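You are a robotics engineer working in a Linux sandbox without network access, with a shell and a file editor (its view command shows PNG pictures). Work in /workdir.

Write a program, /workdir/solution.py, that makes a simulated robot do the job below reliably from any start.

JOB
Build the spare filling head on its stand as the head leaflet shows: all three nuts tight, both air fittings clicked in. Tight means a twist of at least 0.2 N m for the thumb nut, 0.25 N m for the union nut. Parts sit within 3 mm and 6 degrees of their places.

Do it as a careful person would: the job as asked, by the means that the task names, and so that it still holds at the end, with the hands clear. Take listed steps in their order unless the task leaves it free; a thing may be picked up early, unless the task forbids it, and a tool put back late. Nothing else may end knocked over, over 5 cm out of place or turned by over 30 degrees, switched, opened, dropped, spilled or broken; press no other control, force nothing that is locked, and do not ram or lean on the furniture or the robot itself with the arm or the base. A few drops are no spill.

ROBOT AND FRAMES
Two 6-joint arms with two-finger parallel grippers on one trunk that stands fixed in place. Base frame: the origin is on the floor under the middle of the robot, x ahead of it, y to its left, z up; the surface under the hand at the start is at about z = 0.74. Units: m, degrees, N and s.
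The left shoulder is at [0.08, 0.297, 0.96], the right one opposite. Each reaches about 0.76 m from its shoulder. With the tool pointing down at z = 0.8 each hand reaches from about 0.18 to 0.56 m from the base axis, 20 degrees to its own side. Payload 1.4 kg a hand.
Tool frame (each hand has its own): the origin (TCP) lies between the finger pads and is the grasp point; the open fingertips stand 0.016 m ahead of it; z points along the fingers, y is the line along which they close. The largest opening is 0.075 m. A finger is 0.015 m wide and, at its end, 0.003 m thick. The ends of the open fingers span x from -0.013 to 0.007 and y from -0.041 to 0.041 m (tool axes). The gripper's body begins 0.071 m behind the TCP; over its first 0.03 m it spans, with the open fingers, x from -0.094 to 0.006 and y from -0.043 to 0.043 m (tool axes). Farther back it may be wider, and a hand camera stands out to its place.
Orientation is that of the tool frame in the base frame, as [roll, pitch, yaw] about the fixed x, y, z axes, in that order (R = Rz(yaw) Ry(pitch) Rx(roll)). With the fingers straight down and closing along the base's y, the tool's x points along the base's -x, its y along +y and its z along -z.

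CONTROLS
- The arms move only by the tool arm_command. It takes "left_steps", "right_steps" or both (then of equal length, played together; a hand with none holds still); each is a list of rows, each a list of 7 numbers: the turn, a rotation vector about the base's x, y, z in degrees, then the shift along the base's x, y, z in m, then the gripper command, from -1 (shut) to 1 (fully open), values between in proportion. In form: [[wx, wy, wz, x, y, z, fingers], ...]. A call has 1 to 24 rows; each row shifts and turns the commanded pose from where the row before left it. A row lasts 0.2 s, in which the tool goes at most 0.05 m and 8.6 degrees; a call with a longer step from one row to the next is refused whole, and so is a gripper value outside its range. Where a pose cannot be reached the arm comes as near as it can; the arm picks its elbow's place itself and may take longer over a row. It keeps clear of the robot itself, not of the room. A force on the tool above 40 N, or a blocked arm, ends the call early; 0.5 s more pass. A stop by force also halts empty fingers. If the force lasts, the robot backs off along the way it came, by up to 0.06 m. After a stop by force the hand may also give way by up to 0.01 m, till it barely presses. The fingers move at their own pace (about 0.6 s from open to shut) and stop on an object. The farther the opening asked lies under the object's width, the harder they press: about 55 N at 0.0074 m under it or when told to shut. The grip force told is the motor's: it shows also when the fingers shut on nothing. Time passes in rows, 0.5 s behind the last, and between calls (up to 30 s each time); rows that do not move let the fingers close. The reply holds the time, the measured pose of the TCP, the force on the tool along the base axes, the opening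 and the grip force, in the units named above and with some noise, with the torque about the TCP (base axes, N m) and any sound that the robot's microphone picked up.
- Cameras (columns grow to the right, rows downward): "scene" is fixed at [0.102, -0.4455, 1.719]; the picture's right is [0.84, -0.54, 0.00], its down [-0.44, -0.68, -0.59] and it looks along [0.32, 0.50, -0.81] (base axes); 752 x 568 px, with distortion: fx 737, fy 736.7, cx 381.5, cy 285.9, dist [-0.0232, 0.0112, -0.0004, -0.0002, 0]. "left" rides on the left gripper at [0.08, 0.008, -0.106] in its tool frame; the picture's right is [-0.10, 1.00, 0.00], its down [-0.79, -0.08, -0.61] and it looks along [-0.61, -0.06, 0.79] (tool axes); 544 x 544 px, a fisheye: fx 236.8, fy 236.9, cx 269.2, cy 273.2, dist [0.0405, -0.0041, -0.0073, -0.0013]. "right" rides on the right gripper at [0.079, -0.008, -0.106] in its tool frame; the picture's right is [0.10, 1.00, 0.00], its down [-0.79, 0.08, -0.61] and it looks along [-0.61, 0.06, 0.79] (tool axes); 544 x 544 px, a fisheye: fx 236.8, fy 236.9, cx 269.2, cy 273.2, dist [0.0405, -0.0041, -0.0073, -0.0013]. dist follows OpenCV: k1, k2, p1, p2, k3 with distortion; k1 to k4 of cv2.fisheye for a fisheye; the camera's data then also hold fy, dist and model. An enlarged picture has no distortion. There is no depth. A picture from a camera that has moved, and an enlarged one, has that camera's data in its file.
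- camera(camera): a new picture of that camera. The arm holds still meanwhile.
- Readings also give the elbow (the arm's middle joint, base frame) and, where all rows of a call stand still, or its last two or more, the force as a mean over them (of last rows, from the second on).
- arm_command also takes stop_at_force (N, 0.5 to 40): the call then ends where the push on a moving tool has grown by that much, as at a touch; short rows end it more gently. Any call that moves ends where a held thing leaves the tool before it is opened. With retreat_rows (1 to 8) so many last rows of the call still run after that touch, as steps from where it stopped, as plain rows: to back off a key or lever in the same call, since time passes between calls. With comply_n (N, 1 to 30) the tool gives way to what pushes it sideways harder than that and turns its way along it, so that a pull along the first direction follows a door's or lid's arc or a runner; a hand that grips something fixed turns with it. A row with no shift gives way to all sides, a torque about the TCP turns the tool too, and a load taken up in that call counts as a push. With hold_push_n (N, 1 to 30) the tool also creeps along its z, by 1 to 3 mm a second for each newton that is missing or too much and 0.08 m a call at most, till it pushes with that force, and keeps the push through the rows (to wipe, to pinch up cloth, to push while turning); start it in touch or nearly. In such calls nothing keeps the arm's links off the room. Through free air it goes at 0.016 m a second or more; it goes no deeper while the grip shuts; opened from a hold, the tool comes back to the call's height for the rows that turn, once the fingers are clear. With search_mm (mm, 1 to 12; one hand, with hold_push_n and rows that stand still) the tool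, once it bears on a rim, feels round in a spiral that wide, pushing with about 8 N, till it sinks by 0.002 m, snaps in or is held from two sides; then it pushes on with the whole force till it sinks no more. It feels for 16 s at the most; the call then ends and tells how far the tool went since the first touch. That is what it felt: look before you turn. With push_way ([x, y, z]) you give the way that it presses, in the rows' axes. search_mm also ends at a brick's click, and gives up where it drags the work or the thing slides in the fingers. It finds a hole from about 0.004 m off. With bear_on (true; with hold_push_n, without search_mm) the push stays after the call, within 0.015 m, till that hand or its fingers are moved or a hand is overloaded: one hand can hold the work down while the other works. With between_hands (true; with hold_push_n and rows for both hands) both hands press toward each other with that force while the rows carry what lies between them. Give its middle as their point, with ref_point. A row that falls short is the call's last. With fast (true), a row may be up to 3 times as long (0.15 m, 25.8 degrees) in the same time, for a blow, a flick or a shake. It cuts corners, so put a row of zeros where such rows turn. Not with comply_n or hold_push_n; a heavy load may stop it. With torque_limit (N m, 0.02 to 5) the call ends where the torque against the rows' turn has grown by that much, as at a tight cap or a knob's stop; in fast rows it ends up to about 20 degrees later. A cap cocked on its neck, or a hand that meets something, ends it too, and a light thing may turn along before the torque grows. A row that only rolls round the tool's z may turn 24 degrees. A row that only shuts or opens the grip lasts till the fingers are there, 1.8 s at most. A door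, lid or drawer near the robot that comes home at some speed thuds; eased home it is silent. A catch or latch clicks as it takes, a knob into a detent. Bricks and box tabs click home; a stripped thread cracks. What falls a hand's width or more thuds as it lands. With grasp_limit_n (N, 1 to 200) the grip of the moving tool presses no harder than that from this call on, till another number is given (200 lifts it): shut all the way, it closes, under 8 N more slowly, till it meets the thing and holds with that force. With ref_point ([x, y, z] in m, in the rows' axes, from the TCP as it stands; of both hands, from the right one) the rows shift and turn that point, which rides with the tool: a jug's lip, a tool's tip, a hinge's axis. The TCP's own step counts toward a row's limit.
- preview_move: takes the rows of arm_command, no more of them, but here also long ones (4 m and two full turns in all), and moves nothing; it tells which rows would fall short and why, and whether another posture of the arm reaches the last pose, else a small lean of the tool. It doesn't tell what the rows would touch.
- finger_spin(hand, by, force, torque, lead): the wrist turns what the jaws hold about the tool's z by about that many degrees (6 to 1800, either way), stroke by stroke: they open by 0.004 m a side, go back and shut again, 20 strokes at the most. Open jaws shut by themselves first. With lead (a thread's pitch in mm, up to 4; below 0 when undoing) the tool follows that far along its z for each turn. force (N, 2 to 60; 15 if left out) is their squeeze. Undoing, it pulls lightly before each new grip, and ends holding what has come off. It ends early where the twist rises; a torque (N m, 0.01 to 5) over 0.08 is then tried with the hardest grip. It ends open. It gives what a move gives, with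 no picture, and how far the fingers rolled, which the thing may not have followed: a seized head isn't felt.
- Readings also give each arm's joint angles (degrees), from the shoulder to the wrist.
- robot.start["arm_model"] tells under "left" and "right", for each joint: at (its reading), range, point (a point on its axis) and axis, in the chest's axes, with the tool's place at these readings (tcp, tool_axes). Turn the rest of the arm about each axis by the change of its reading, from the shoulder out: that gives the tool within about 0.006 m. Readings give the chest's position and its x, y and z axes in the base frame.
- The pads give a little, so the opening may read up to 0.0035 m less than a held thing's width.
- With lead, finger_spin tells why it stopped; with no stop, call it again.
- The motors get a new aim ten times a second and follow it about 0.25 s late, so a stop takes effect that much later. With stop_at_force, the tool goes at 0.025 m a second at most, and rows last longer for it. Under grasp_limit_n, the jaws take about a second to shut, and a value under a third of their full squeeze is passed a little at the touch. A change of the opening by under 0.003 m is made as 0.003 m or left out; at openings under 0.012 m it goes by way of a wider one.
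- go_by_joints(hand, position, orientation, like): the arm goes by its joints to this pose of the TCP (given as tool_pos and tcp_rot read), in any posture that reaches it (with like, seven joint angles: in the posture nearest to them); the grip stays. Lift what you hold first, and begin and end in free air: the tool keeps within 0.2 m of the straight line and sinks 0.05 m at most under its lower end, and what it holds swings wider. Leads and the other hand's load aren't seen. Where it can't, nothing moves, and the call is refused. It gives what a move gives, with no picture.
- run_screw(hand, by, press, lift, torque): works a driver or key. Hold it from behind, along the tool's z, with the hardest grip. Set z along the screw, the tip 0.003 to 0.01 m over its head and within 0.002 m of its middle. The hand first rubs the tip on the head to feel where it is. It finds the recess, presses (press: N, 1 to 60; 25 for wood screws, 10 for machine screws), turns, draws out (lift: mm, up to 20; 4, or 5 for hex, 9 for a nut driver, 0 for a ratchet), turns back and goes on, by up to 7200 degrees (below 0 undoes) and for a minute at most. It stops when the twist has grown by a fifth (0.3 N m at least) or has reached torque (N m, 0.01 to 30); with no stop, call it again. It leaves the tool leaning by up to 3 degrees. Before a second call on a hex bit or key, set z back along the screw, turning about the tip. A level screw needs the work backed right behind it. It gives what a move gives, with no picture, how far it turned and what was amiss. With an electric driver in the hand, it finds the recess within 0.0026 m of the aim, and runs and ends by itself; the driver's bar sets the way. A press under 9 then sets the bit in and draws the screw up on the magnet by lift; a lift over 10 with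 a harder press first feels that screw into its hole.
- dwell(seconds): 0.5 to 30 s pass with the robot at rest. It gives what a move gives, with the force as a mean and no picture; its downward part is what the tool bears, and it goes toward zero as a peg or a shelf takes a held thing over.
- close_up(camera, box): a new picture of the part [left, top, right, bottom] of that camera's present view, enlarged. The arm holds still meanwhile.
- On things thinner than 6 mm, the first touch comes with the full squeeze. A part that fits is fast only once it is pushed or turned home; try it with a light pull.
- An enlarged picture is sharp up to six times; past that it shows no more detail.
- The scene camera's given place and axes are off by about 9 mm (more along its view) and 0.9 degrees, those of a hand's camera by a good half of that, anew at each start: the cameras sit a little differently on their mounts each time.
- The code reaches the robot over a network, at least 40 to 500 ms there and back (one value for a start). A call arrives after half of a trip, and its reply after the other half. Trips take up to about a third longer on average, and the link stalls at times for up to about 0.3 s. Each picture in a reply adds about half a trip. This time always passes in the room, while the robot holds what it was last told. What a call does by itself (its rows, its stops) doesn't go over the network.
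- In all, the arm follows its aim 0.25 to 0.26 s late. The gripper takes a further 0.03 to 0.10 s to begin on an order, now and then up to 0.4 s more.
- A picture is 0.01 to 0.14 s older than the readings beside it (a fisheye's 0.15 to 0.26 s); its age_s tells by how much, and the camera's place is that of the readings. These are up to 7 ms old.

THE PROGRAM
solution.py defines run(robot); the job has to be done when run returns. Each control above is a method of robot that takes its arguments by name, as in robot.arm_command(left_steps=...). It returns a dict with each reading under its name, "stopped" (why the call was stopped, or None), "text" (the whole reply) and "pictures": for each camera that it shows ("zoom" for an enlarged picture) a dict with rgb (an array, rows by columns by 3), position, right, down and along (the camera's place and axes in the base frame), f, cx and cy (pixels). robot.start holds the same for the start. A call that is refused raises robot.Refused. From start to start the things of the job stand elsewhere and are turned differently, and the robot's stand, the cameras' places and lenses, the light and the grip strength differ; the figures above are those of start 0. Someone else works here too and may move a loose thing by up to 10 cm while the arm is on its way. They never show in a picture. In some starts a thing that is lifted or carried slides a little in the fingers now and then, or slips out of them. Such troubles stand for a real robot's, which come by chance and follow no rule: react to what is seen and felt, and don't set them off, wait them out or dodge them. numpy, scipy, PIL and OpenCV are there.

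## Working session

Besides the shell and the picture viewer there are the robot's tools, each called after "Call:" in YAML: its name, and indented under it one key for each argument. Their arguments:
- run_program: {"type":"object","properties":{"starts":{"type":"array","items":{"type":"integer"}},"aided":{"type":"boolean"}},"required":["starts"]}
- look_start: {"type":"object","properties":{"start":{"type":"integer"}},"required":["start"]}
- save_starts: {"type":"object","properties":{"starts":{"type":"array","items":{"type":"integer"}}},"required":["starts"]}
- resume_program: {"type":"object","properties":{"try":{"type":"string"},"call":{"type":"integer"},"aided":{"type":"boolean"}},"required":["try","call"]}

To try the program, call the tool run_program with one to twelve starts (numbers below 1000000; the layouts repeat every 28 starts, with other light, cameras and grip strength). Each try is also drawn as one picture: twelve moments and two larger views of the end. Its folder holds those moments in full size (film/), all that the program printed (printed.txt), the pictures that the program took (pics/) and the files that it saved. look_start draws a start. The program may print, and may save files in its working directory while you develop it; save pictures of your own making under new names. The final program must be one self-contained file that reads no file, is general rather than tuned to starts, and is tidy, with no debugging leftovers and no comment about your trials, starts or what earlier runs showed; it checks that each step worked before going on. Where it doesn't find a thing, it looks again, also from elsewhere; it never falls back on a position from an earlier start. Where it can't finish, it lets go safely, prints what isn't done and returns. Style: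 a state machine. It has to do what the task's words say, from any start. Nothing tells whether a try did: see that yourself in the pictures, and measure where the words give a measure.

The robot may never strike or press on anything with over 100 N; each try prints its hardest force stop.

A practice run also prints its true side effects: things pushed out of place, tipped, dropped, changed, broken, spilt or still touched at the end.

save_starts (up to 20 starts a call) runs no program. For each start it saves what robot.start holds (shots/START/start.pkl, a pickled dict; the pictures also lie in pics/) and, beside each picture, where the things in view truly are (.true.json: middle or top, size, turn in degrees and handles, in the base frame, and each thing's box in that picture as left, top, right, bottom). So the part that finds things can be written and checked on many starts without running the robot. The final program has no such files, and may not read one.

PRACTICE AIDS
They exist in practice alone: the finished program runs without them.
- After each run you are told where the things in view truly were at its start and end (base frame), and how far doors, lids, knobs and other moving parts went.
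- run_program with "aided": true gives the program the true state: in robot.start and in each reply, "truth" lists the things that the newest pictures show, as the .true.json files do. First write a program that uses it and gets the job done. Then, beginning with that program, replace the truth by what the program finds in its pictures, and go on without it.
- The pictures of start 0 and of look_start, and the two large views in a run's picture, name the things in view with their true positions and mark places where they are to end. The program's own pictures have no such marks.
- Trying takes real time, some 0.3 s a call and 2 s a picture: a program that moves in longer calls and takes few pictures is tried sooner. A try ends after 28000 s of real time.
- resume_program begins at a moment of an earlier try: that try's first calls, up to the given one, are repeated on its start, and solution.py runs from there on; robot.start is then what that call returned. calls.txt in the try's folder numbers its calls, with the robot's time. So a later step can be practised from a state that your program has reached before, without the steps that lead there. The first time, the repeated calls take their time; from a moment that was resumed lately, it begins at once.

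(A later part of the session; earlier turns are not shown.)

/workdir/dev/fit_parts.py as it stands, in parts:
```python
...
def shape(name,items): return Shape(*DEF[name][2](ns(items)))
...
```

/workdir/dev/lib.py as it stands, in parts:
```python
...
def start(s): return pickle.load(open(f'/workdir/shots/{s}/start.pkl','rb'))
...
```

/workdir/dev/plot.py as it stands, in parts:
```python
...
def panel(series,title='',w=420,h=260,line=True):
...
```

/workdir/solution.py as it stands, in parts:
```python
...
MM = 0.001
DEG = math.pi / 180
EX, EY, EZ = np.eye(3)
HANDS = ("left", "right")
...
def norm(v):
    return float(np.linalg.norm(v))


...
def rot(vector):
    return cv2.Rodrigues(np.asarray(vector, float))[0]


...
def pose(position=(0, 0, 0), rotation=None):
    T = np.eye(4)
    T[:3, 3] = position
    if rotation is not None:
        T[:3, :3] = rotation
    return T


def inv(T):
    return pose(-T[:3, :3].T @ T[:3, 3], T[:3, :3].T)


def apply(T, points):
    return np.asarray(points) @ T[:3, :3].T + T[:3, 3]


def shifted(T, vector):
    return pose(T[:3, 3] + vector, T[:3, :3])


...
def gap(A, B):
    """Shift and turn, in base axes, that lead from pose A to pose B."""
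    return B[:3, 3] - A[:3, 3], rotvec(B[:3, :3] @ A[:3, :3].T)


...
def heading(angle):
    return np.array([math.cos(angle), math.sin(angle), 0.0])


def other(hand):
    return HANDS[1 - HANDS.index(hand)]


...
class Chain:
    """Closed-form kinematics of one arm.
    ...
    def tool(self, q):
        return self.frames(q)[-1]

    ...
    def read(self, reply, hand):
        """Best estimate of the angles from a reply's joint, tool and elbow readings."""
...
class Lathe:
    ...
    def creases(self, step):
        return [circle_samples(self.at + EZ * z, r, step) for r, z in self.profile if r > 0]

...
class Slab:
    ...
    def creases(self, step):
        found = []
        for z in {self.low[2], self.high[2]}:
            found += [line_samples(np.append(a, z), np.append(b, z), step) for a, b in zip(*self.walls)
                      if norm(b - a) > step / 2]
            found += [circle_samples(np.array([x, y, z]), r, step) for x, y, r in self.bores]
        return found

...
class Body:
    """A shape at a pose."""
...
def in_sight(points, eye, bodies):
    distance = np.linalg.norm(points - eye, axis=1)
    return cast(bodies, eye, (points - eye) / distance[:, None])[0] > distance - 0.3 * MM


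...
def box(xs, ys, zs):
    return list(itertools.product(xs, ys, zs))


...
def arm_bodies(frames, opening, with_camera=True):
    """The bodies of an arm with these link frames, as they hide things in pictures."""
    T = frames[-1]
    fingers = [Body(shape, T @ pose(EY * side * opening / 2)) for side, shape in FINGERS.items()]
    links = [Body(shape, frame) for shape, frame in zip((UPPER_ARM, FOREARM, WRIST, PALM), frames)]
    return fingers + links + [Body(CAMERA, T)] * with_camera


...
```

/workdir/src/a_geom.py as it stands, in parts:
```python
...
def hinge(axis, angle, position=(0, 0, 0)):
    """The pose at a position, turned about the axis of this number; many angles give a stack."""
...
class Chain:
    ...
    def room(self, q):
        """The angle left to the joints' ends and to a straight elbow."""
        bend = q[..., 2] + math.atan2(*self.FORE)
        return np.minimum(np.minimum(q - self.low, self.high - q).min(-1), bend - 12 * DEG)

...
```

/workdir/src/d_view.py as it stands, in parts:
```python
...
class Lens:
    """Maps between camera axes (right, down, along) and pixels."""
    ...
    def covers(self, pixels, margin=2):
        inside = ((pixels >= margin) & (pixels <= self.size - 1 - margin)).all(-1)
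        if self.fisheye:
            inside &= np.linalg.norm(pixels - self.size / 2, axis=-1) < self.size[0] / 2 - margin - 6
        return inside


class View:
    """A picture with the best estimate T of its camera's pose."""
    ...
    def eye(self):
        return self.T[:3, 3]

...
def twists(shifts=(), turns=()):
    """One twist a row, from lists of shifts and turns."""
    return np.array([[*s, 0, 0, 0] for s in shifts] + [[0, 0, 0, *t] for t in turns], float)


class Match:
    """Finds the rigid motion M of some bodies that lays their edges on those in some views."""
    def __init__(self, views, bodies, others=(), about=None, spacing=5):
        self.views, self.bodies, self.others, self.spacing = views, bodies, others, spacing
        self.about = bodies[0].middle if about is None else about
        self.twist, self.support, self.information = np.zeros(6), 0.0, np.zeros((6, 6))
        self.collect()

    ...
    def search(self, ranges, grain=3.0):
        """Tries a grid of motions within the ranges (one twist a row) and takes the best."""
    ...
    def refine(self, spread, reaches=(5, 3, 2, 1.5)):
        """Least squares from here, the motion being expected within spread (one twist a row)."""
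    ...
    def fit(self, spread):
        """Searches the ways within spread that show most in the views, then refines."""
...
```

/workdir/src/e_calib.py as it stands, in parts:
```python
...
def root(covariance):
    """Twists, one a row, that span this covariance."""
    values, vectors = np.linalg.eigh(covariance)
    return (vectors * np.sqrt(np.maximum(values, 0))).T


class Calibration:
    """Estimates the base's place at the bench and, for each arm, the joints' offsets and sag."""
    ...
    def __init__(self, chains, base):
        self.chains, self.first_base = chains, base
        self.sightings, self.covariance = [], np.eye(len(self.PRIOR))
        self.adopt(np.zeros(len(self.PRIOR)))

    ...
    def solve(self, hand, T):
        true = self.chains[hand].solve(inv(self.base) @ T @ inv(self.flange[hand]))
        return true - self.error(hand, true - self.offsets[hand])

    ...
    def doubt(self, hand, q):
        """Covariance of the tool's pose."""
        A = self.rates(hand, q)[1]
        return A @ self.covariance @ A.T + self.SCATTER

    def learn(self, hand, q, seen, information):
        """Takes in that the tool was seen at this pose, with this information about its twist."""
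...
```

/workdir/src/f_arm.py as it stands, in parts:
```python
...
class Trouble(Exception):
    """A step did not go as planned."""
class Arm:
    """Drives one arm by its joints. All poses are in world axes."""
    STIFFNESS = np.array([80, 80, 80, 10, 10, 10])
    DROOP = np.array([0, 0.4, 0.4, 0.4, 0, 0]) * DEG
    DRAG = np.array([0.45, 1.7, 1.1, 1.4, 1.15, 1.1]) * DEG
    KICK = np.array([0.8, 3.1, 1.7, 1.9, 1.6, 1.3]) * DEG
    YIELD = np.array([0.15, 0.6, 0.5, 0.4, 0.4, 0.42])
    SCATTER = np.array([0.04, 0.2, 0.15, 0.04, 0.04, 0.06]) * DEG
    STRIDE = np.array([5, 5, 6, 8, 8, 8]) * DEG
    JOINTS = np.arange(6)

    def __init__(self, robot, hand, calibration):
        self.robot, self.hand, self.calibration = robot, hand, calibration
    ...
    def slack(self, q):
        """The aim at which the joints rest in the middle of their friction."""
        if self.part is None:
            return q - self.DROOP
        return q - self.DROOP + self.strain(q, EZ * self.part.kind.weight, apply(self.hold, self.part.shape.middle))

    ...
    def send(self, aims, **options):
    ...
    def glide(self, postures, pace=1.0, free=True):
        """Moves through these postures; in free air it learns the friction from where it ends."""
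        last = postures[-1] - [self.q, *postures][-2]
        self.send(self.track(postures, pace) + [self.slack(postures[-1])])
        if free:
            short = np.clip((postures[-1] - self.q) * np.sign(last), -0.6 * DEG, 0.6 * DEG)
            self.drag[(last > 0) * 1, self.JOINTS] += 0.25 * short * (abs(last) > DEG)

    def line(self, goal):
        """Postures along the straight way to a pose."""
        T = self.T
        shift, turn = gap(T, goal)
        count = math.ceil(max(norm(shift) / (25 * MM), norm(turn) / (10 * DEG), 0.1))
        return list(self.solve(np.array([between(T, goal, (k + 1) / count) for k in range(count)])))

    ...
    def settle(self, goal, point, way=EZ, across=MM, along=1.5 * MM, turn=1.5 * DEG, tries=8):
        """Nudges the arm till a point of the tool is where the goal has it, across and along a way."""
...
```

```bash
cd /workdir; cat > src/g_parts.py <<'E'


# --------------------------------------------------------------------------
# The job: what goes where, in the leaflet's order
# --------------------------------------------------------------------------

class Kind:
    """A kind of part. Lengths are given in mm, angles in degrees.

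    seat: height of its foot once it is fitted. folds: how many turns about its
    axis look alike (0: all). pinches: where the pads go, as a point, the turn
    of the hand and the width. gates: heights over the seat at which it has to
    pass a close fit. rests: the tilts at which it can lie.
    """

    def __init__(self, name, shape, weight, seat, pinches, gates, rests, folds=0, squeeze=200, drop=0, fixing=None):
        self.name, self.shape, self.weight, self.folds, self.squeeze = name, shape, weight, folds, squeeze
        self.seat, self.gates, self.drop, self.fixing = seat * MM, np.array(gates) * MM, drop * MM, fixing
        self.pinches = [(np.array(point) * MM, turn * DEG, width * MM) for point, turn, width in pinches]
        self.turns = hinge(2, np.linspace(0, 2 * math.pi, folds or 24, endpoint=False))
        self.points = shape.creases(max(4 * MM, shape.radius / 6))[:, :3]
        self.rests = [self.resting(rot(EY * tilt * DEG) @ rot(EZ * roll * DEG)) for tilt in rests
                      for roll in ((0, 90) if folds and tilt % 180 else (0,))]

    def resting(self, rotation):
        """The pose with this rotation on the table, its middle over the origin."""
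        middle = rotation @ self.shape.middle
        return pose((-middle[0], -middle[1], -(self.points @ rotation[2]).min()), rotation)


def around(height, width, turns=(0,)):
    return [((0, 0, height), turn, width) for turn in turns]


BUFFERS = Kind("buffer", BUFFER, 0.05, 78, around(8.5, 22), [36], [0, 90])
THUMB_NUTS = Kind("thumb nut", THUMB_NUT, 0.4, 100, around(14, 26), [14], [0, 90, 180], fixing="screw")
STEPS = [
    (BUFFERS, -POST_X),
    (BUFFERS, POST_X),
    (Kind("drip dish", DISH, 0.2, 8, [((x, 0, 13), turn, 1.8) for x in (-39.1, 39.1) for turn in (90, 270)]
          + [((0, y, 13), turn, 1.8) for y in (-26.1, 26.1) for turn in (0, 180)], [5], [0, 180], folds=2), VALVE_X),
    (Kind("carrier plate", PLATE, 2.5, 90, [((-4, 0, 8), turn, 31) for turn in (90, 270)]
          + [((-4, 0, 8), turn, 60) for turn in (0, 180)], [24], [0], folds=1), 0),
    (THUMB_NUTS, -POST_X),
    (THUMB_NUTS, POST_X),
    (Kind("valve body", VALVE_BODY, 2.0, 45.5, around(73, 49, range(0, 180, 15)), [54.5, 6.7], [0, 90, 180], folds=2), VALVE_X),
    (Kind("nozzle liner", LINER, 0.8, 34, around(98, 41), [74.5], [0, 58, 70, 82, 90, 180], drop=3), VALVE_X),
    (Kind("valve stem", STEM, 0.6, 56, around(91, 10), [25], [0, 83]), VALVE_X),
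    (Kind("valve gasket", GASKET, 0.03, 124.5, around(5, 49), [12.5], [0], squeeze=5), VALVE_X),
    (Kind("valve spring", SPRING, 0.05, 115.6, around(21, 25), [21.5], [0, 90], drop=9), VALVE_X),
    (Kind("air cylinder", CYLINDER, 1.2, 129.5, around(38, 40), [14], [0, 97, 180]), VALVE_X),
    (Kind("union nut", UNION_NUT, 1.2, 113, around(24, 58.5), [36], [0, 90, 180], fixing="screw"), VALVE_X),
    (Kind("photo eye", PHOTO_EYE, 0.2, 80, around(37, 14.7), [20], [0, 87]), EYE_X),
    (Kind("cap gripper", CAP_GRIPPER, 1.0, 41.2, around(74, 31.8, [90]) + around(74, 27.8), [58.8, 36.8], [0, 85, 180],
          folds=2), WINDOW_X),
    (Kind("black air fitting", BLACK_FITTING, 0.05, 112.2, around(22, 12.6), [9], [0, 90, 180], fixing="click"), WINDOW_X),
    (Kind("blue air fitting", BLUE_FITTING, 0.05, 168.5, around(22, 14.6), [9], [0, 90, 180], fixing="click"), VALVE_X),
]


class Part(Body):
    """A part of the job; its pose T is None while its place is unknown."""

    def __init__(self, kind, x):
        super().__init__(kind.shape, None)
        self.kind, self.seat = kind, pose((x * MM, 0, kind.seat))
        self.seated = self.done = False


class World:
    """All that is known to be on and around the bench."""
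    AREA = np.array([[-428, -270], [550, 320]]) * MM

    def __init__(self):
        self.table, self.stand = Body(TABLE, pose()), Body(STAND, pose())
        self.posts = [Body(POST, pose(EX * x * MM)) for x in (-POST_X, POST_X)]
        self.holder, self.rest = Body(HOLDER, pose((-0.26, -0.05, 0))), Body(REST, pose((0.29, -0.16, 0)))
        self.bench = [self.stand, *self.posts, self.holder, self.rest, self.table]
        self.furniture = [Body(SURROUNDINGS, pose())]
        self.parts = [Part(*step) for step in STEPS]

    def fixed(self):
        return self.bench + [part for part in self.parts if part.seated]

    def bodies(self, but=None):
        return self.bench + self.furniture + [part for part in self.parts if part.T is not None and part is not but]

    def grid(self, step):
        xs, ys = (np.arange(low + step / 2, high, step) for low, high in self.AREA.T)
        return np.stack([*np.meshgrid(xs, ys), np.zeros((len(ys), len(xs)))], -1)
E
cat > src/h_sight.py <<'E'


# --------------------------------------------------------------------------
# Taking pictures whose viewpoints are known
# --------------------------------------------------------------------------

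class Eyes:
    """The three cameras."""
    MOST_ZOOM = 6
    SCENE_SPREAD = np.diag([5 * MM, 5 * MM, 8 * MM] + [0.9 * DEG] * 3)

    def __init__(self, robot, arms, calibration, world):
        self.robot, self.arms, self.calibration, self.world = robot, arms, calibration, world
        self.first = robot.start["pictures"]
        self.mounts = {hand: inv(arm.chain.tool(arm.q)) @ View(self.first[hand]).told for hand, arm in arms.items()}
        self.scene = calibration.base @ View(self.first["scene"]).told

    def view(self, camera, picture=None, postures=None):
        """A view from this camera with the arms where they are, or in other postures."""
        view = View(picture or self.first[camera])
        frames = {hand: arm.frames((postures or {}).get(hand)) for hand, arm in self.arms.items()}
        view.camera = camera
        view.T = self.scene if camera == "scene" else frames[camera][-1] @ self.mounts[camera]
        for hand, arm in self.arms.items():
            view.screens += arm_bodies(frames[hand], arm.opening, hand != camera)
        return view

    def take(self, camera):
        return self.view(camera, self.robot.camera(camera=camera)["pictures"][camera])

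    def enlarge(self, camera, middle, zoom):
        size = self.view(camera).lens.size
        span = np.rint(size / np.clip(zoom, 1.5, self.MOST_ZOOM))
        corner = np.clip(np.rint(middle - span / 2), 0, size - span)
        reply = self.robot.close_up(camera=camera, box=[int(edge) for edge in (*corner, *corner + span)])
        return self.view(camera, reply["pictures"]["zoom"])

    def zoom(self, camera, points):
        """An enlarged picture that just holds these points."""
        whole = self.view(camera)
        pixels = np.clip(whole.pixels(points), 0, whole.lens.size)
        low, high = pixels.min(0), pixels.max(0)
        return self.enlarge(camera, (low + high) / 2, (whole.lens.size / (high - low + 1)).min())

    def visible(self, view, points, bodies=()):
        return view.lens.covers(view.pixels(points)) & in_sight(points, view.eye, [*view.screens, *bodies])

    def tiles(self, camera, points, zoom, most):
        """Enlarged pictures that together show these points."""
        whole = self.view(camera)
        pixels = whole.pixels(points[self.visible(whole, points, self.world.furniture[1:])])
        half, enough, views = whole.lens.size / zoom / 2, len(pixels) / 50, []
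        while len(pixels) > enough and len(views) < most:
            inside = (abs(pixels[:, None] - pixels) < half - 3).all(-1)
            chosen = inside[inside.sum(1).argmax()]
            views.append(self.enlarge(camera, (pixels[chosen].min(0) + pixels[chosen].max(0)) / 2, zoom))
            pixels = pixels[~chosen]
        return views

    def register(self, views):
        """Corrects the pose of views from one place by the fixed things in them; tells if it could."""
        camera = views[0].camera
        arm = self.arms.get(camera)
        if arm is None:
            about, spread = np.zeros(3), self.SCENE_SPREAD / 10
        else:
            about, spread = arm.T[:3, 3], root(self.calibration.doubt(camera, arm.q))
        match = Match(views, self.world.fixed(), self.world.in_view(), about).fit(spread)
        if match.support < 0.3 or match.count < 60:
            return False
        for view in views:
            view.T = inv(match.M) @ view.T
        if arm is not None and match.support > 0.38:
            self.calibration.learn(camera, arm.q, inv(match.M) @ arm.T, match.information / 2)
        return True

    def find_bench(self):
        """Finds the bench and the leaflet in the scene camera's picture."""
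        view = self.take("scene")
        match = Match([view], self.world.bench, spacing=3).search(twists([EX * 0.25, EY * 0.12]), 2)
        view.T, base = inv(match.M) @ view.T, inv(match.M) @ self.calibration.base
        match = Match([view], self.world.bench, spacing=3).fit(self.SCENE_SPREAD)
        if match.support < 0.3:
            raise Trouble("the stand is not in sight")
        self.scene = view.T = inv(match.M) @ view.T
        self.calibration.begin(base)
        tries = [Match([view], [Body(LEAFLET_EDGES, hinge(2, turn * DEG, EY * 0.15))], about=EY * 0.15)
                 .search(twists([EX * 0.16, EY * 0.09]), 2) for turn in range(-20, 21, 2)]
        best = max(tries, key=lambda match: match.score).refine(twists([EX * 0.1, EY * 0.1], [EZ * 3 * DEG]))
        self.world.furniture[1:] = [Body(LEAFLET, best.M @ best.bodies[0].T)]

    def find_mount(self, hand):
        """Finds how a hand's camera sits, by the fingers in its pictures."""
        arm = self.arms[hand]
        views = [self.take(hand), self.zoom(hand, apply(arm.T, np.array(box((-20, 10), (-28, 28), (-10, 20))) * MM))]
        fingers = [Body(shape, pose(EY * side * arm.opening / 2)) for side, shape in FINGER_EDGES.items()]
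        for view in views:
            view.T, view.screens = self.mounts[hand], []
        rough = Match(views[:1], fingers, about=views[0].eye, spacing=2).search(twists(np.eye(3) * 14 * MM), 1.5)
        rough.refine(np.diag([5 * MM] * 3 + [0.5 * DEG] * 3))
        fine = Match(views, fingers, about=views[0].eye, spacing=3)
        fine.twist = rough.twist
        fine.refine(np.diag([5 * MM] * 3 + [0.5 * DEG] * 3), (4, 3, 2, 1.5))
        if fine.support > 0.5:
            self.mounts[hand] = inv(fine.M) @ self.mounts[hand]
        return fine.support > 0.5
E
python - <<'E'
s=open('/workdir/src/e_calib.py').read()
s=s.replace('''        self.chains, self.first_base = chains, base
        self.sightings, self.covariance = [], np.eye(len(self.PRIOR))
''','''        self.chains = chains
        self.begin(base)

    def begin(self, base):
        self.first_base, self.sightings, self.covariance = base, [], np.eye(len(self.PRIOR))
''')
open('/workdir/src/e_calib.py','w').write(s)
s=open('/workdir/src/g_parts.py').read()
s=s.replace('''        self.furniture = [Body(SURROUNDINGS, pose())]
''','''        self.surroundings, self.leaflet = Body(SURROUNDINGS, pose()), Body(LEAFLET, pose(EY * 0.1))
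''').replace('''    def bodies(self, but=None):
        return self.bench + self.furniture + [part for part in self.parts if part.T is not None and part is not but]
''','''    def bodies(self, but=None):
        return [*self.bench, self.leaflet] + [part for part in self.parts if part.T is not None and part is not but]
''')
open('/workdir/src/g_parts.py','w').write(s)
s=open('/workdir/src/h_sight.py').read()
s=s.replace("self.world.furniture[1:])]","[self.world.leaflet])]").replace("self.world.in_view()","self.world.bodies()").replace("self.world.furniture[1:] = [Body(LEAFLET, best.M @ best.bodies[0].T)]","self.world.leaflet.T = best.M @ best.bodies[0].T")
open('/workdir/src/h_sight.py','w').write(s)
s=open('/workdir/src/d_view.py').read()
s=s.replace("self.twist, self.support, self.information = np.zeros(6), 0.0, np.zeros((6, 6))","self.twist, self.score, self.support, self.information = np.zeros(6), 0.0, 0.0, np.zeros((6, 6))")
open('/workdir/src/d_view.py','w').write(s)
E
cat > dev/spy.py <<'E'


# ---- dev instrumentation ----
import pickle, time, os, traceback
np.set_printoptions(precision=2, suppress=True, linewidth=220)
cv2.setNumThreads(1)
LOG = open('log.pkl', 'wb')
def dump(*item):
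    pickle.dump(item, LOG); LOG.flush()
def slim(reply): return {k: v for k, v in reply.items() if k not in ('truth', 'pictures')}
def spy(cls, name):
    def deco(f):
        orig = getattr(cls, name)
        setattr(cls, name, lambda self, *a, **k: f(orig, self, *a, **k))
    return deco
@spy(Arm, 'send')
def _(orig, self, aims, **k):
    import sys
    q0, aim0 = self.q, self.aim
    try: return orig(self, aims, **k)
    finally: dump('send', sys._getframe(2).f_code.co_name, self.hand, q0, aim0, np.array(aims), self.q, slim(self.reply), self.part and self.part.kind.name, k)
@spy(Arm, 'glide')
def _(orig, self, postures, *a, **k):
    q0 = self.q; d = self.drag.copy()
    orig(self, postures, *a, **k); dump('glide', self.hand, q0, np.array(postures), self.q, d, a, k, self.part and self.part.kind.name)
@spy(Arm, 'nudge')
def _(orig, self, step):
    q0 = self.q; d = self.kick.copy()
    orig(self, step); dump('nudge', self.hand, q0, step, self.q, d, self.part and self.part.kind.name)
@spy(Arm, 'settle')
def _(orig, self, goal, point, *a, **k):
    t0 = self.reply['t']; e0 = apply(goal, point) - apply(self.T, point)
    ok = orig(self, goal, point, *a, **k)
    print('   settle', self.hand, ok, e0 / MM, '->', (apply(goal, point) - apply(self.T, point)) / MM, gap(self.T, goal)[1] / DEG, '%.1fs' % (self.reply['t'] - t0)); return ok
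def pack(v): return dict(png=cv2.imencode('.png', v.rgb)[1], lens=vars(v.lens), told=v.told, T=v.T, camera=v.camera)
E
cat > dev/exp_survey.py <<'E'
PARK = np.array([0, -40, 35, 75, 0, 0]) * DEG
def tool_pose(p, az, tilt): return pose(p, rot(EZ * az) @ rot(EY * (math.pi - tilt)))
def run(robot):
    chains = {h: Chain(robot.start, h) for h in HANDS}
    cal = Calibration(chains, inv(hinge(2, -90 * DEG, (0.52, 0.12, 0.74))))
    arms = {h: Arm(robot, h, cal) for h in HANDS}; world = World(); eyes = Eyes(robot, arms, cal, world)
    def keep(views, ok): dump('views', [pack(v) for v in views], {h: (a.q, a.opening, a.frames()) for h, a in arms.items()}, ok)
    for a in arms.values(): a.grip = 30 * MM; a.glide([PARK])
    eyes.find_bench(); print('base', inv(cal.base)[:3, 3] / MM); dump('leaflet', world.leaflet.T)
    G = world.grid(30 * MM).reshape(-1, 3) + EZ * 0.02
    views = [eyes.take('scene')] + eyes.tiles('scene', G, 2.5, 7); ok = eyes.register(views); eyes.scene = views[0].T; keep(views, ok); print('scene', len(views), ok)
    for h, x in (('left', 0.02), ('left', -0.27), ('right', 0.0), ('right', 0.33)):
        a = arms[h]; foot = apply(cal.base, a.chain.foot); to = np.array([x, 0, 0]) - foot; az = math.atan2(to[1], to[0])
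        r = np.clip(norm(to[:2]) - 0.13, 0.3, 0.42)
        if np.abs(arms[other(h)].q - PARK).max() > 0.2: arms[other(h)].glide([PARK])
        a.glide([a.solve(tool_pose(foot * [1, 1, 0] + heading(az) * r + EZ * 0.23, az, 20 * DEG))])
        if abs(x) < 0.1:
            m0 = eyes.mounts[h]; print('mount', eyes.find_mount(h), np.concatenate(gap(m0, eyes.mounts[h])) * 1000)
        near = G[np.linalg.norm(G - a.T[:3, 3] * [1, 1, 0], axis=1) < 0.42]
        views = [eyes.take(h)] + eyes.tiles(h, near, 2.4, 5)
        t0 = time.time(); ok = eyes.register(views[:1]); 
        for v in views: w = eyes.view(h); v.T, v.screens = w.T, w.screens
        ok2 = eyes.register(views); keep(views, ok2)
        print(h, len(views), ok, ok2, len(cal.sightings), inv(cal.base)[:3, 3] / MM, cal.offsets[h] / DEG, round(time.time() - t0, 1))
    rng = np.random.default_rng(int(robot.start['left_tool_pos'][0] * 1e4))
    P = np.array([0, 0, 0.011])
    for h in ('right', 'left'):
        a = arms[h]; foot = apply(cal.base, a.chain.foot)
        for k in range(4):
            az = math.atan2(*(-foot)[1::-1]) + rng.uniform(-0.2, 0.2); tilt = rng.uniform(20, 50) * DEG
            T = tool_pose(foot * [1, 1, 0] + heading(az) * rng.uniform(0.35, 0.5) + EZ * 0.18, az + rng.uniform(-.3, .3), tilt)
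            a.glide([a.solve(T)]); a.settle(T, P, across=0.35 * MM)
            T = shifted(T, rng.normal(0, 1.2, 3) * MM); a.settle(T, P, across=0.35 * MM)
            T = shifted(T, -EZ * 35 * MM); a.glide(a.line(T), 0.3); a.settle(T, P, across=1.2 * MM)
        a.glide([PARK])
    print('t', a.reply['t'], time.process_time())
E
cat src/*.py dev/spy.py dev/exp_survey.py > solution.py; python -c "
exec(open('/workdir/dev/lib.py').read())
print([len(k.points) for k,_ in STEPS])"
```

```text
[50, 50, 112, 156, 80, 80, 206, 98, 84, 100, 70, 170, 150, 80, 144, 92, 100]
```

Call:
run_program:
  starts: [1,2]
  aided: true

```text
start 1: the program ran to its end; ended at 163 s after 135 calls; force stops 0; side effects: none; picture: runs/011_start1/film.png
truly, at the start (base frame, m): drip dish middle [0.667, -0.241, 0.749], turned -132.0 degrees; buffer middle [0.386, 0.291, 0.746], turned 138.0 degrees; buffer middle [0.527, 0.132, 0.746], turned 126.0 degrees; carrier plate middle [0.3, 0.138, 0.748], turned -93.0 degrees; valve body middle [0.511, -0.062, 0.779], turned -102.0 degrees; nozzle liner middle [0.258, 0.449, 0.791], turned 55.0 degrees; valve stem middle [0.253, 0.376, 0.789], turned -173.0 degrees; valve spring middle [0.268, -0.035, 0.753], turned 121.0 degrees; valve gasket middle [0.31, -0.167, 0.75], turned -88.0 degrees; air cylinder middle [0.39, 0.113, 0.764], turned -76.0 degrees; cap gripper middle [0.531, 0.259, 0.78], turned 31.0 degrees; photo eye middle [0.283, 0.33, 0.763], turned -100.0 degrees; thumb nut middle [0.532, 0.05, 0.75], turned -142.0 degrees; thumb nut middle [0.377, -0.138, 0.75], turned 52.0 degrees; union nut middle [0.382, -0.029, 0.757], turned 1.0 degrees; blue air fitting middle [0.459, 0.196, 0.756], turned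 5.0 degrees
truly, at the end (base frame, m): drip dish middle [0.667, -0.241, 0.749], turned -132.0 degrees; buffer middle [0.386, 0.291, 0.746], turned 138.0 degrees; buffer middle [0.527, 0.132, 0.746], turned 126.0 degrees; carrier plate middle [0.3, 0.138, 0.748], turned -93.0 degrees; valve body middle [0.511, -0.062, 0.779], turned -102.0 degrees; nozzle liner middle [0.258, 0.449, 0.791], turned 55.0 degrees; valve stem middle [0.253, 0.376, 0.789], turned -173.0 degrees; valve spring middle [0.268, -0.035, 0.753], turned 121.0 degrees; valve gasket middle [0.31, -0.167, 0.75], turned -88.0 degrees; air cylinder middle [0.39, 0.113, 0.764], turned -76.0 degrees; cap gripper middle [0.531, 0.259, 0.78], turned 31.0 degrees; photo eye middle [0.283, 0.33, 0.763], turned -100.0 degrees; thumb nut middle [0.532, 0.05, 0.75], turned -142.0 degrees; thumb nut middle [0.377, -0.138, 0.75], turned 52.0 degrees; union nut middle [0.382, -0.029, 0.757], turned 1.0 degrees; blue air fitting middle [0.459, 0.196, 0.756], turned 5.0 degrees
2 [471.97 120.94 740.03] [ 0.   -0.14 -0.2  -0.97  1.76 -1.1 ] 0.4
left 4 True True 4 [468.93 122.01 740.07] [-0.16 -0.66  0.29 -0.85  1.74 -1.74] 0.2
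mount True [ 6.1   4.2  -3.23 -5.16  4.97  1.56]
right 4 True True 6 [469.96 123.93 740.22] [ 0.86 -0.34  0.11 -2.36  0.26 -4.85] 0.3
right 5 True True 8 [470.57 124.05 740.1 ] [ 0.41 -0.79  0.22 -2.64  1.08 -5.43] 0.2
   settle right False [ 0.9  -1.57 -2.89] -> [ 0.22  0.09 -1.06] [-0.28  0.47  0.11] 8.9s
   settle right True [-1.49 -1.56 -1.83] -> [ 0.27  0.05 -0.54] [-0.44  0.22 -0.14] 4.0s
   settle right True [ 0.85  0.42 -2.98] -> [-0.37  0.31  0.7 ] [-0.3  -0.6  -0.08] 2.0s
   settle right False [ 2.89 -1.46 -3.48] -> [-0.33 -0.23 -1.  ] [ 0.05 -0.52 -0.06] 9.3s
   settle right True [-1.86 -1.39 -0.4 ] -> [-0.06 -0.07 -0.83] [-0.15 -0.52 -0.02] 2.8s
   settle right True [ 1.33 -1.06 -1.56] -> [-0.03 -0.31 -0.73] [ 0.03 -0.09  0.01] 3.0s
   settle right False [ 0.46 -0.89 -2.06] -> [-0.36 -0.14  0.23] [-0.77  0.28  0.55] 8.8s
   settle right True [-1.61 -0.81  0.75] -> [-0.19  0.03  0.54] [-0.52 -0.03  0.24] 3.0s
   settle right True [0.02 0.69 1.64] -> [-0.29 -0.11 -0.74] [0.66 0.5  0.05] 5.8s
   settle right False [ 2.56 -1.14 -0.61] -> [-0.08 -0.67 -0.26] [-0.25  0.17 -0.1 ] 8.0s
   settle right True [-0.08 -0.93 -1.12] -> [ 0.    0.11 -0.62] [ 0.19 -0.01  0.1 ] 1.0s
   settle right True [ 0.84 -0.23 -0.2 ] -> [ 0.84 -0.23 -0.2 ] [ 0.08 -0.08  0.15] 0.0s
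   settle left True [ 0.01 -1.31 -2.21] -> [-0.13  0.01 -0.46] [0.04 0.63 0.66] 6.0s
   settle left True [-1.17  1.22  1.1 ] -> [0.13 0.05 0.6 ] [-0.21  0.44  0.18] 2.0s
   settle left True [ 0.03 -0.89 -2.2 ] -> [-0.7  -0.3  -0.47] [-0.53  0.4   0.08] 1.0s
   settle left True [-2.33 -1.64 -0.44] -> [-0.24 -0.09  0.55] [ 0.15 -0.56 -0.63] 5.0s
   settle left True [2.15 1.48 0.65] -> [-0.19 -0.06 -0.77] [-0.17  0.14 -0.06] 4.0s
   settle left True [-0.41 -0.74 -0.37] -> [-0.41 -0.74 -0.37] [ 0.09 -0.03 -0.09] 0.0s
   settle left True [-0.58 -1.45 -1.24] -> [-0.13  0.02 -1.03] [-0.14 -0.02  0.08] 4.0s
   settle left True [-0.08 -0.17  0.87] -> [-0.08 -0.17  0.87] [-0.14 -0.02  0.08] 0.0s
   settle left True [-0.75 -0.89  0.29] -> [-0.75 -0.89  0.29] [-0.1  -0.    0.05] 0.0s
   settle left True [-0.88 -1.27  0.67] -> [ 0.16 -0.07  0.09] [0.63 0.33 0.07] 5.0s
   settle left True [-0.35  2.46  1.03] -> [-0.31 -0.09 -0.32] [-0.03  0.26 -0.01] 2.0s
   settle left True [-0.25 -0.58 -0.5 ] -> [-0.25 -0.58 -0.5 ] [-0.06  0.17 -0.02] 0.0s
t 162.8 3.130055708

start 2: the program ran to its end; ended at 198 s after 161 calls; force stops 0; side effects: none; picture: runs/011_start2/film.png
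truly, at the start (base frame, m): drip dish middle [0.419, -0.406, 0.749], turned -159.0 degrees; buffer middle [0.6, 0.143, 0.746], turned 97.0 degrees; buffer middle [0.399, -0.139, 0.746], turned -122.0 degrees; carrier plate middle [0.329, 0.033, 0.748], turned -78.0 degrees; valve body middle [0.584, -0.139, 0.779], turned -78.0 degrees; nozzle liner middle [0.445, 0.402, 0.791], turned 59.0 degrees; valve stem middle [0.294, 0.248, 0.789], turned 38.0 degrees; valve spring middle [0.59, -0.442, 0.753], turned 133.0 degrees; valve gasket middle [0.352, -0.274, 0.75], turned -94.0 degrees; air cylinder middle [0.497, -0.167, 0.764], turned -99.0 degrees; cap gripper middle [0.445, 0.132, 0.78], turned 78.0 degrees; photo eye middle [0.585, 0.202, 0.763], turned -89.0 degrees; thumb nut middle [0.445, -0.01, 0.75], turned -74.0 degrees; thumb nut middle [0.421, -0.261, 0.75], turned -76.0 degrees; union nut middle [0.6, -0.263, 0.757], turned 153.0 degrees; blue air fitting middle [0.508, 0.0, 0.756], turned 0.0 degrees
truly, at the end (base frame, m): drip dish middle [0.419, -0.406, 0.749], turned -159.0 degrees; buffer middle [0.6, 0.143, 0.746], turned 97.0 degrees; buffer middle [0.399, -0.139, 0.746], turned -122.0 degrees; carrier plate middle [0.329, 0.033, 0.748], turned -78.0 degrees; valve body middle [0.584, -0.139, 0.779], turned -78.0 degrees; nozzle liner middle [0.445, 0.402, 0.791], turned 59.0 degrees; valve stem middle [0.294, 0.248, 0.789], turned 38.0 degrees; valve spring middle [0.59, -0.442, 0.753], turned 133.0 degrees; valve gasket middle [0.352, -0.274, 0.75], turned -94.0 degrees; air cylinder middle [0.497, -0.167, 0.764], turned -99.0 degrees; cap gripper middle [0.445, 0.132, 0.78], turned 78.0 degrees; photo eye middle [0.585, 0.202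, 0.763], turned -89.0 degrees; thumb nut middle [0.445, -0.01, 0.75], turned -74.0 degrees; thumb nut middle [0.421, -0.261, 0.75], turned -76.0 degrees; union nut middle [0.6, -0.263, 0.757], turned 153.0 degrees; blue air fitting middle [0.508, 0.0, 0.756], turned 0.0 degrees
t 5 True True 2 [531.24  22.85 740.06] [ 0.35 -0.12 -0.57 -2.23  1.12 -2.09] 0.2
left 5 True True 4 [529.75  23.4  740.17] [ 0.13 -0.55 -0.14 -2.32  1.34 -2.94] 0.2
mount True [-0.72 -8.39  0.64  3.72 -9.37 11.98]
right 5 True True 6 [528.21  21.11 740.2 ] [-0.34  0.17 -0.7  -2.06  1.06 -0.08] 0.3
right 5 True True 8 [528.05  21.1  740.33] [-0.47  0.22 -1.5  -1.54  1.4  -0.04] 0.2
   settle right False [ 2.07  1.82 -3.6 ] -> [ 0.35 -0.01  1.28] [-0.22 -0.28 -0.11] 10.0s
   settle right False [1.91 0.76 2.69] -> [ 0.49 -0.12 -0.08] [0.15 0.08 0.13] 9.0s
   settle right True [ 0.4  -0.11  1.21] -> [ 0.4  -0.11  1.21] [-0.03  0.26 -0.12] 0.0s
   settle right True [ 2.32 -3.48 -6.18] -> [-0.15 -0.02  0.91] [ 0.39 -0.07 -0.08] 4.2s
   settle right True [-1.48 -0.81  0.72] -> [ 0.19 -0.09  0.16] [ 0.5  -0.42 -0.39] 1.0s
   settle right True [0.33 0.14 1.31] -> [0.64 0.05 0.37] [ 0.19  0.15 -0.51] 4.9s
   settle right True [ 1.46 -0.5  -2.33] -> [ 0.24  0.09 -0.03] [-0.07 -0.07 -0.01] 1.0s
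   settle right False [0.45 0.53 1.52] -> [ 0.46  0.51 -1.09] [ 0.52 -0.4  -0.38] 8.4s
   settle right True [-0.35 -0.23  0.38] -> [-0.35 -0.23  0.38] [0.38 0.19 0.09] 0.0s
   settle right True [ 1.83 -3.8  -5.12] -> [ 0.12  0.18 -0.16] [ 0.02 -0.04  0.13] 3.1s
   settle right True [-0.62  0.88 -0.99] -> [ 0.11 -0.04 -0.43] [ 0.07 -0.19 -0.02] 7.0s
   settle right True [0.6  0.69 1.01] -> [-0.74  0.3   0.93] [0.23 0.05 0.01] 5.0s
   settle left True [-0.29 -0.12 -0.49] -> [-0.29 -0.12 -0.49] [-0.16  0.15 -0.16] 0.0s
   settle left False [-0.73 -0.73 -0.87] -> [-0.89 -0.95 -1.37] [-0.25  0.14  0.01] 8.2s
   settle left True [-0.01  1.52  1.67] -> [ 0.02 -0.8   0.8 ] [-0.14  0.54 -0.05] 3.2s
   settle left True [-1.54 -1.32 -2.12] -> [ 0.2  -0.1   0.83] [-0.08  0.14  0.07] 4.1s
   settle left False [ 2.37 -0.24  1.33] -> [-0.37  0.22  0.77] [-0.16  0.45  0.14] 9.2s
   settle left True [ 0.27  0.28 -0.29] -> [ 0.27  0.28 -0.29] [ 0.12 -0.03  0.02] 0.0s
   settle left False [2.56 0.94 0.51] -> [ 0.04  1.73 -0.27] [-0.64 -0.3  -0.33] 8.5s
   settle left False [ 0.2   2.51 -2.51] -> [-0.75 -0.01 -1.3 ] [-0.38 -0.08 -0.06] 10.1s
   settle left True [1.58 1.83 2.65] -> [-0.51 -0.82 -0.23] [-0.45  0.64  0.15] 1.0s
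   settle left False [-1.79 -3.26 -3.07] -> [0.28 0.16 0.12] [0.33 0.92 0.21] 8.4s
   settle left False [ 0.53 -0.55  1.15] -> [ 0.36 -0.29 -0.64] [-0.    0.12 -0.05] 9.0s
   settle left True [0.81 0.91 0.86] -> [ 0.01 -0.79 -0.14] [-0.09  0.26 -0.03] 2.1s
t 197.5 2.968322035
```

```bash
cd /workdir; cat >> dev/lib.py <<'E'
def load(d):
    out=[]
    with open(f'/workdir/{d}/log.pkl' if not d.startswith('/') else d+'/log.pkl','rb') as f:
        while True:
            try: out.append(pickle.load(f))
            except Exception: return out
def unpack(p):
    v=View.__new__(View); v.rgb=cv2.imdecode(p['png'],1); v.lens=Lens.__new__(Lens); vars(v.lens).update(p['lens']); v.told,v.T,v.camera,v.screens=p['told'],p['T'],p['camera'],[]
    return v
def unpack_all(item):
    vs=[unpack(p) for p in item[1]]
    for v in vs:
        for h,(q,o,F) in item[2].items(): v.screens+=arm_bodies(F,o,h!=v.camera)
    return vs
E
cat > dev/an_arm.py <<'E'
from lib import *
L=[l for d in sys.argv[1:] for l in load(d) if l[0] in('nudge','glide')]
N=[l for l in L if l[0]=='nudge']; P=[]
for j in range(6):
    ser=[]
    for sg in(1,-1):
        r=[(l[5][(sg>0)*1,j]+abs(l[3][j])/Arm.YIELD[j],(l[4][j]-l[2][j])*sg) for l in N if l[3][j]*sg>0]
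        if r: ser.append((np.array(r)/DEG).T)
    P.append(panel(ser,f'j{j} move vs amplitude',line=False))
    idle=np.array([l[4][j]-l[2][j] for l in N if l[3][j]==0])/DEG; e=np.array([l[4][j]-l[2][j]-l[3][j] for l in N if l[3][j]!=0])/DEG
    print(j,'idle drift',idle.mean().round(3),idle.std().round(3),'err',e.mean().round(3),e.std().round(3),len(e))
G=[l for l in L if l[0]=='glide']
for j in range(6):
    r=[]
    for l in G:
        last=l[3][-1]-([l[2],*l[3]][-2]); sg=np.sign(last[j]); lead=np.clip(last[j]/(0.1*DEG),-1,1)*l[5][(sg>0)*1,j]
        r.append((np.cbrt(last[j]/DEG),(l[3][-1][j]+lead-l[4][j])/DEG))
    P.append(panel([np.array(r).T],f'j{j} lag vs cbrt(step)',line=False))
grid(P,3,'/workdir/dev/p.png')
E
python dev/an_arm.py runs/011_start1 runs/011_start2
```

```text
0 idle drift 0.001 0.064 err 0.007 0.343 30
1 idle drift -0.004 0.025 err -0.005 0.929 4
2 idle drift -0.01 0.025 err -0.055 0.355 28
3 idle drift -0.021 0.027 err -0.016 0.178 162
4 idle drift 0.008 0.042 err -0.005 0.104 112
5 idle drift 0.001 0.026 err 0.009 0.096 94
```

View /workdir/dev/p.png

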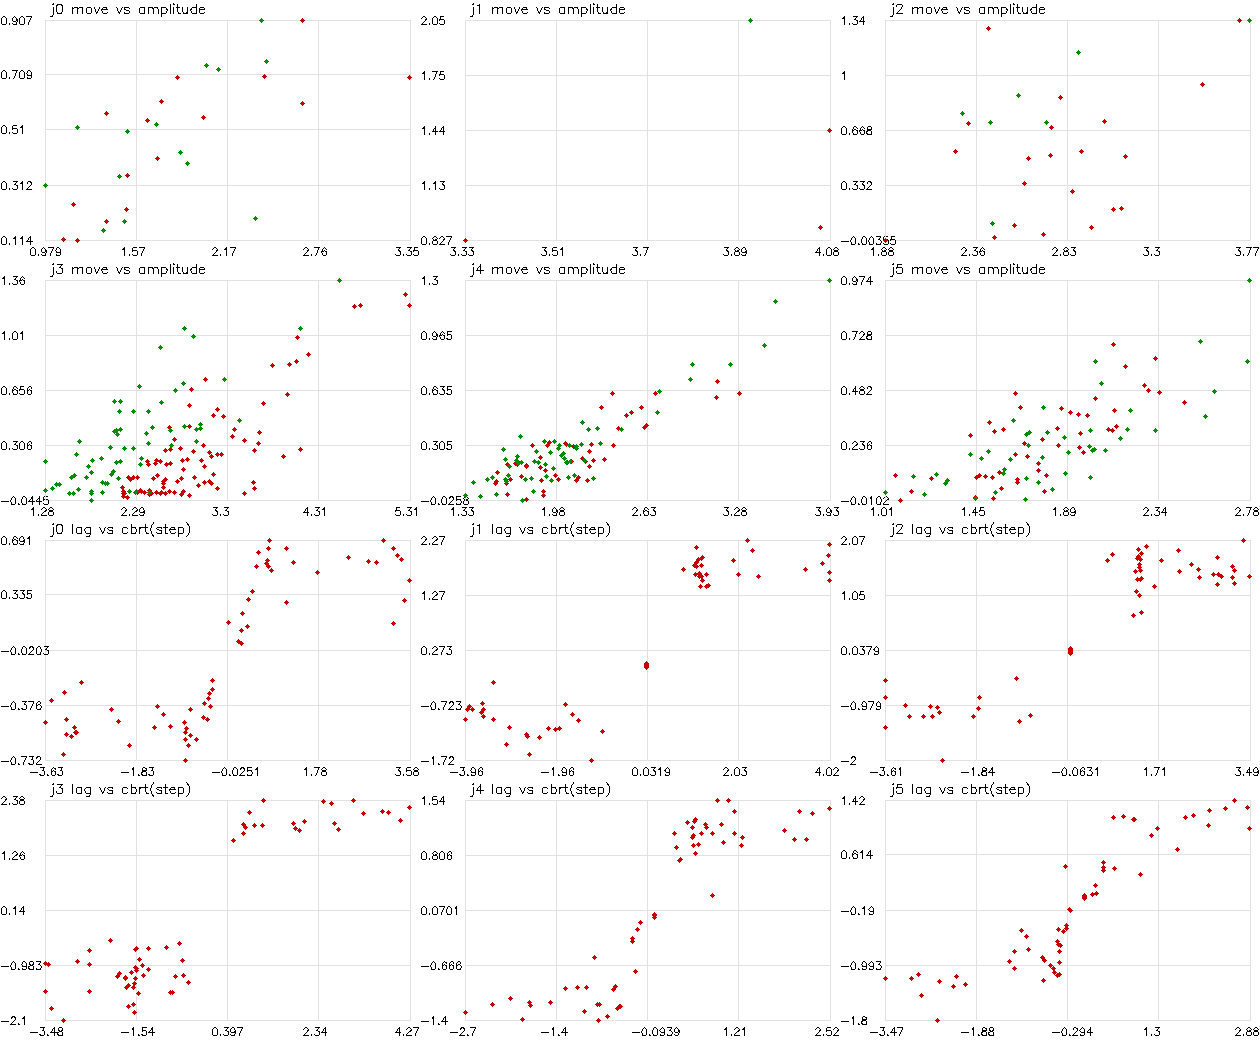

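```bash
cd /workdir; cat > dev/t.py <<'E'
from lib import *
for d in ('runs/011_start2',):
    line=''
    for l in load(d):
        if l[0]=='glide':
            if line: print(line)
            line=''
        if l[0]=='nudge' and l[3][3]!=0:
            j=3; sg=np.sign(l[3][j]); A=l[5][(sg>0)*1,j]+abs(l[3][j])/Arm.YIELD[j]
            line+=(l[1][0]+' ' if not line else '')+'%+.2f:%.2f%s '%(sg*A/DEG,(l[4][j]-l[2][j])*sg/DEG,'*' if l[3][1] or l[3][2] else '')
E
python dev/t.py
```

```text
r -2.25:0.52* 
r -1.92:0.06* 
r +3.01:0.21 -2.56:0.93* -1.79:0.13 
r +4.19:0.88 +2.14:0.04 -1.58:0.10 +2.19:-0.03 +2.38:0.00 +2.59:0.06 +2.59:0.04 
r +4.77:1.19* -2.42:0.52 +2.75:0.07 +2.81:0.15 -1.61:0.11 
r +3.99:0.81* -1.90:0.22* -1.97:0.06 
r -2.47:0.42* +3.80:0.81* +2.55:0.20 +2.16:-0.00 +2.30:0.00 +2.44:0.02 +2.62:-0.01 +2.81:0.21 -1.65:0.02 
r +2.88:0.42* -2.34:0.18 -1.79:0.00 -2.73:0.65* +3.05:0.72* 
r +2.51:0.21 +2.15:-0.00 
r -2.01:0.29 +2.60:0.07 +2.46:-0.00 
l +2.53:0.11 +2.35:0.01 +2.51:0.19 -2.12:0.20 +2.56:-0.00 +2.79:-0.01 +3.03:0.31 -2.08:0.37 
l +3.10:0.07* -2.33:0.68 +3.59:0.27 
l +2.98:0.05* -2.41:0.38 
l +3.10:0.26 -1.67:0.33 +3.05:0.07 +3.12:0.06 +3.24:0.25 -1.41:0.06 -1.36:0.03 
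l -2.05:0.58 +3.59:0.07 +3.49:0.33 -1.28:0.02 -1.29:0.20 +3.19:0.03 -1.63:0.25 +3.18:0.53 
l +5.31:1.19* +2.81:0.01 +2.88:-0.02 +3.64:0.31 
l +3.91:0.23 +3.49:-0.00 
l -2.92:1.00 
l +4.70:1.18* -1.44:0.05 -1.56:-0.00 -2.82:1.04* +3.35:0.36 -1.60:-0.01 -1.79:0.01 -2.01:0.12 
l +4.11:0.28 +3.60:0.03 +3.65:0.38 -2.10:0.52 +3.96:0.62 -2.08:0.40 +3.14:0.12 
l -2.09:0.09 -2.11:0.41 
```

```bash
cd /workdir; python - <<'E'
s=open('dev/exp_survey.py').read()
s=s[:s.index("    P = np.array([0, 0, 0.011])")]+'''    N = int(os.getcwd().split('start')[-1]); h = HANDS[N % 2]
    arms['right'].glide([PARK])
    a = arms[h]; foot = apply(cal.base, a.chain.foot)
    for k in range(14):
        while True:
            az = math.atan2(*(-foot)[1::-1]) * 0.7 + rng.uniform(-0.2, 0.2); tilt = rng.uniform(0, 70) * DEG
            T = tool_pose(foot * [1, 1, 0] + heading(az) * rng.uniform(0.3, 0.52) + EZ * rng.uniform(0.19, 0.22), az + rng.uniform(-.6, .6), tilt)
            if a.chain.room(a.solve(T)) > 8 * DEG and a.solve(T)[1] > -30 * DEG: break
        a.glide([a.solve(T)]); a.glide(a.line(shifted(T, rng.normal(0, 4, 3) * MM - EZ * 25 * MM)), 0.3)
    q0 = a.q
    for js, n in (([0, 3, 4, 5], 36), ([1], 20), ([2], 20)):
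        for k in range(n):
            mask = np.isin(np.arange(6), js); sg = np.sign(q0 - a.q + rng.normal(0, 0.5, 6) * DEG)
            c = (a.drag[1] - a.drag[0]) / 2; d = a.drag.mean(0)
            A = mask * sg * (d + rng.uniform(0, 1, 6) * np.array([.6, 1.3, 1.3, 1.3, 1.1, 1.1]) * DEG)
            b = a.slack(a.q) + c; before = a.q; ped = mask * sg * d * 0.7
            a.send([[b + A] * 2, [b + A] * 3, [b + ped, b + A * 1.15, b + ped]][N % 3] + [b])
            dump('pulse', N % 3, before, A * [1, 1, 1.15][N % 3] + c * mask, a.q)
    print('t', a.reply['t'], time.process_time())
'''
open('dev/exp_survey.py','w').write(s)
s=open('dev/spy.py').read()
s=s.replace("def slim(","_OUT = open('dev.txt', 'w'); say = print\ndef print(*a): say(*a, file=_OUT, flush=True)\ndef slim(")
open('dev/spy.py','w').write(s)
E
sed -i 's/DROOP = np.array(\[0, 0.4, 0.4, 0.4, 0, 0\])/DROOP = np.array([0, 0.1, 0.1, 0.1, 0, 0])/; s/\[0.45, 1.7, 1.1, 1.4, 1.15, 1.1\]/[0.5, 1.5, 1.25, 1.5, 1.15, 1.1]/' src/f_arm.py
cat src/*.py dev/spy.py dev/exp_survey.py > solution.py
```

```text
(no output)
```

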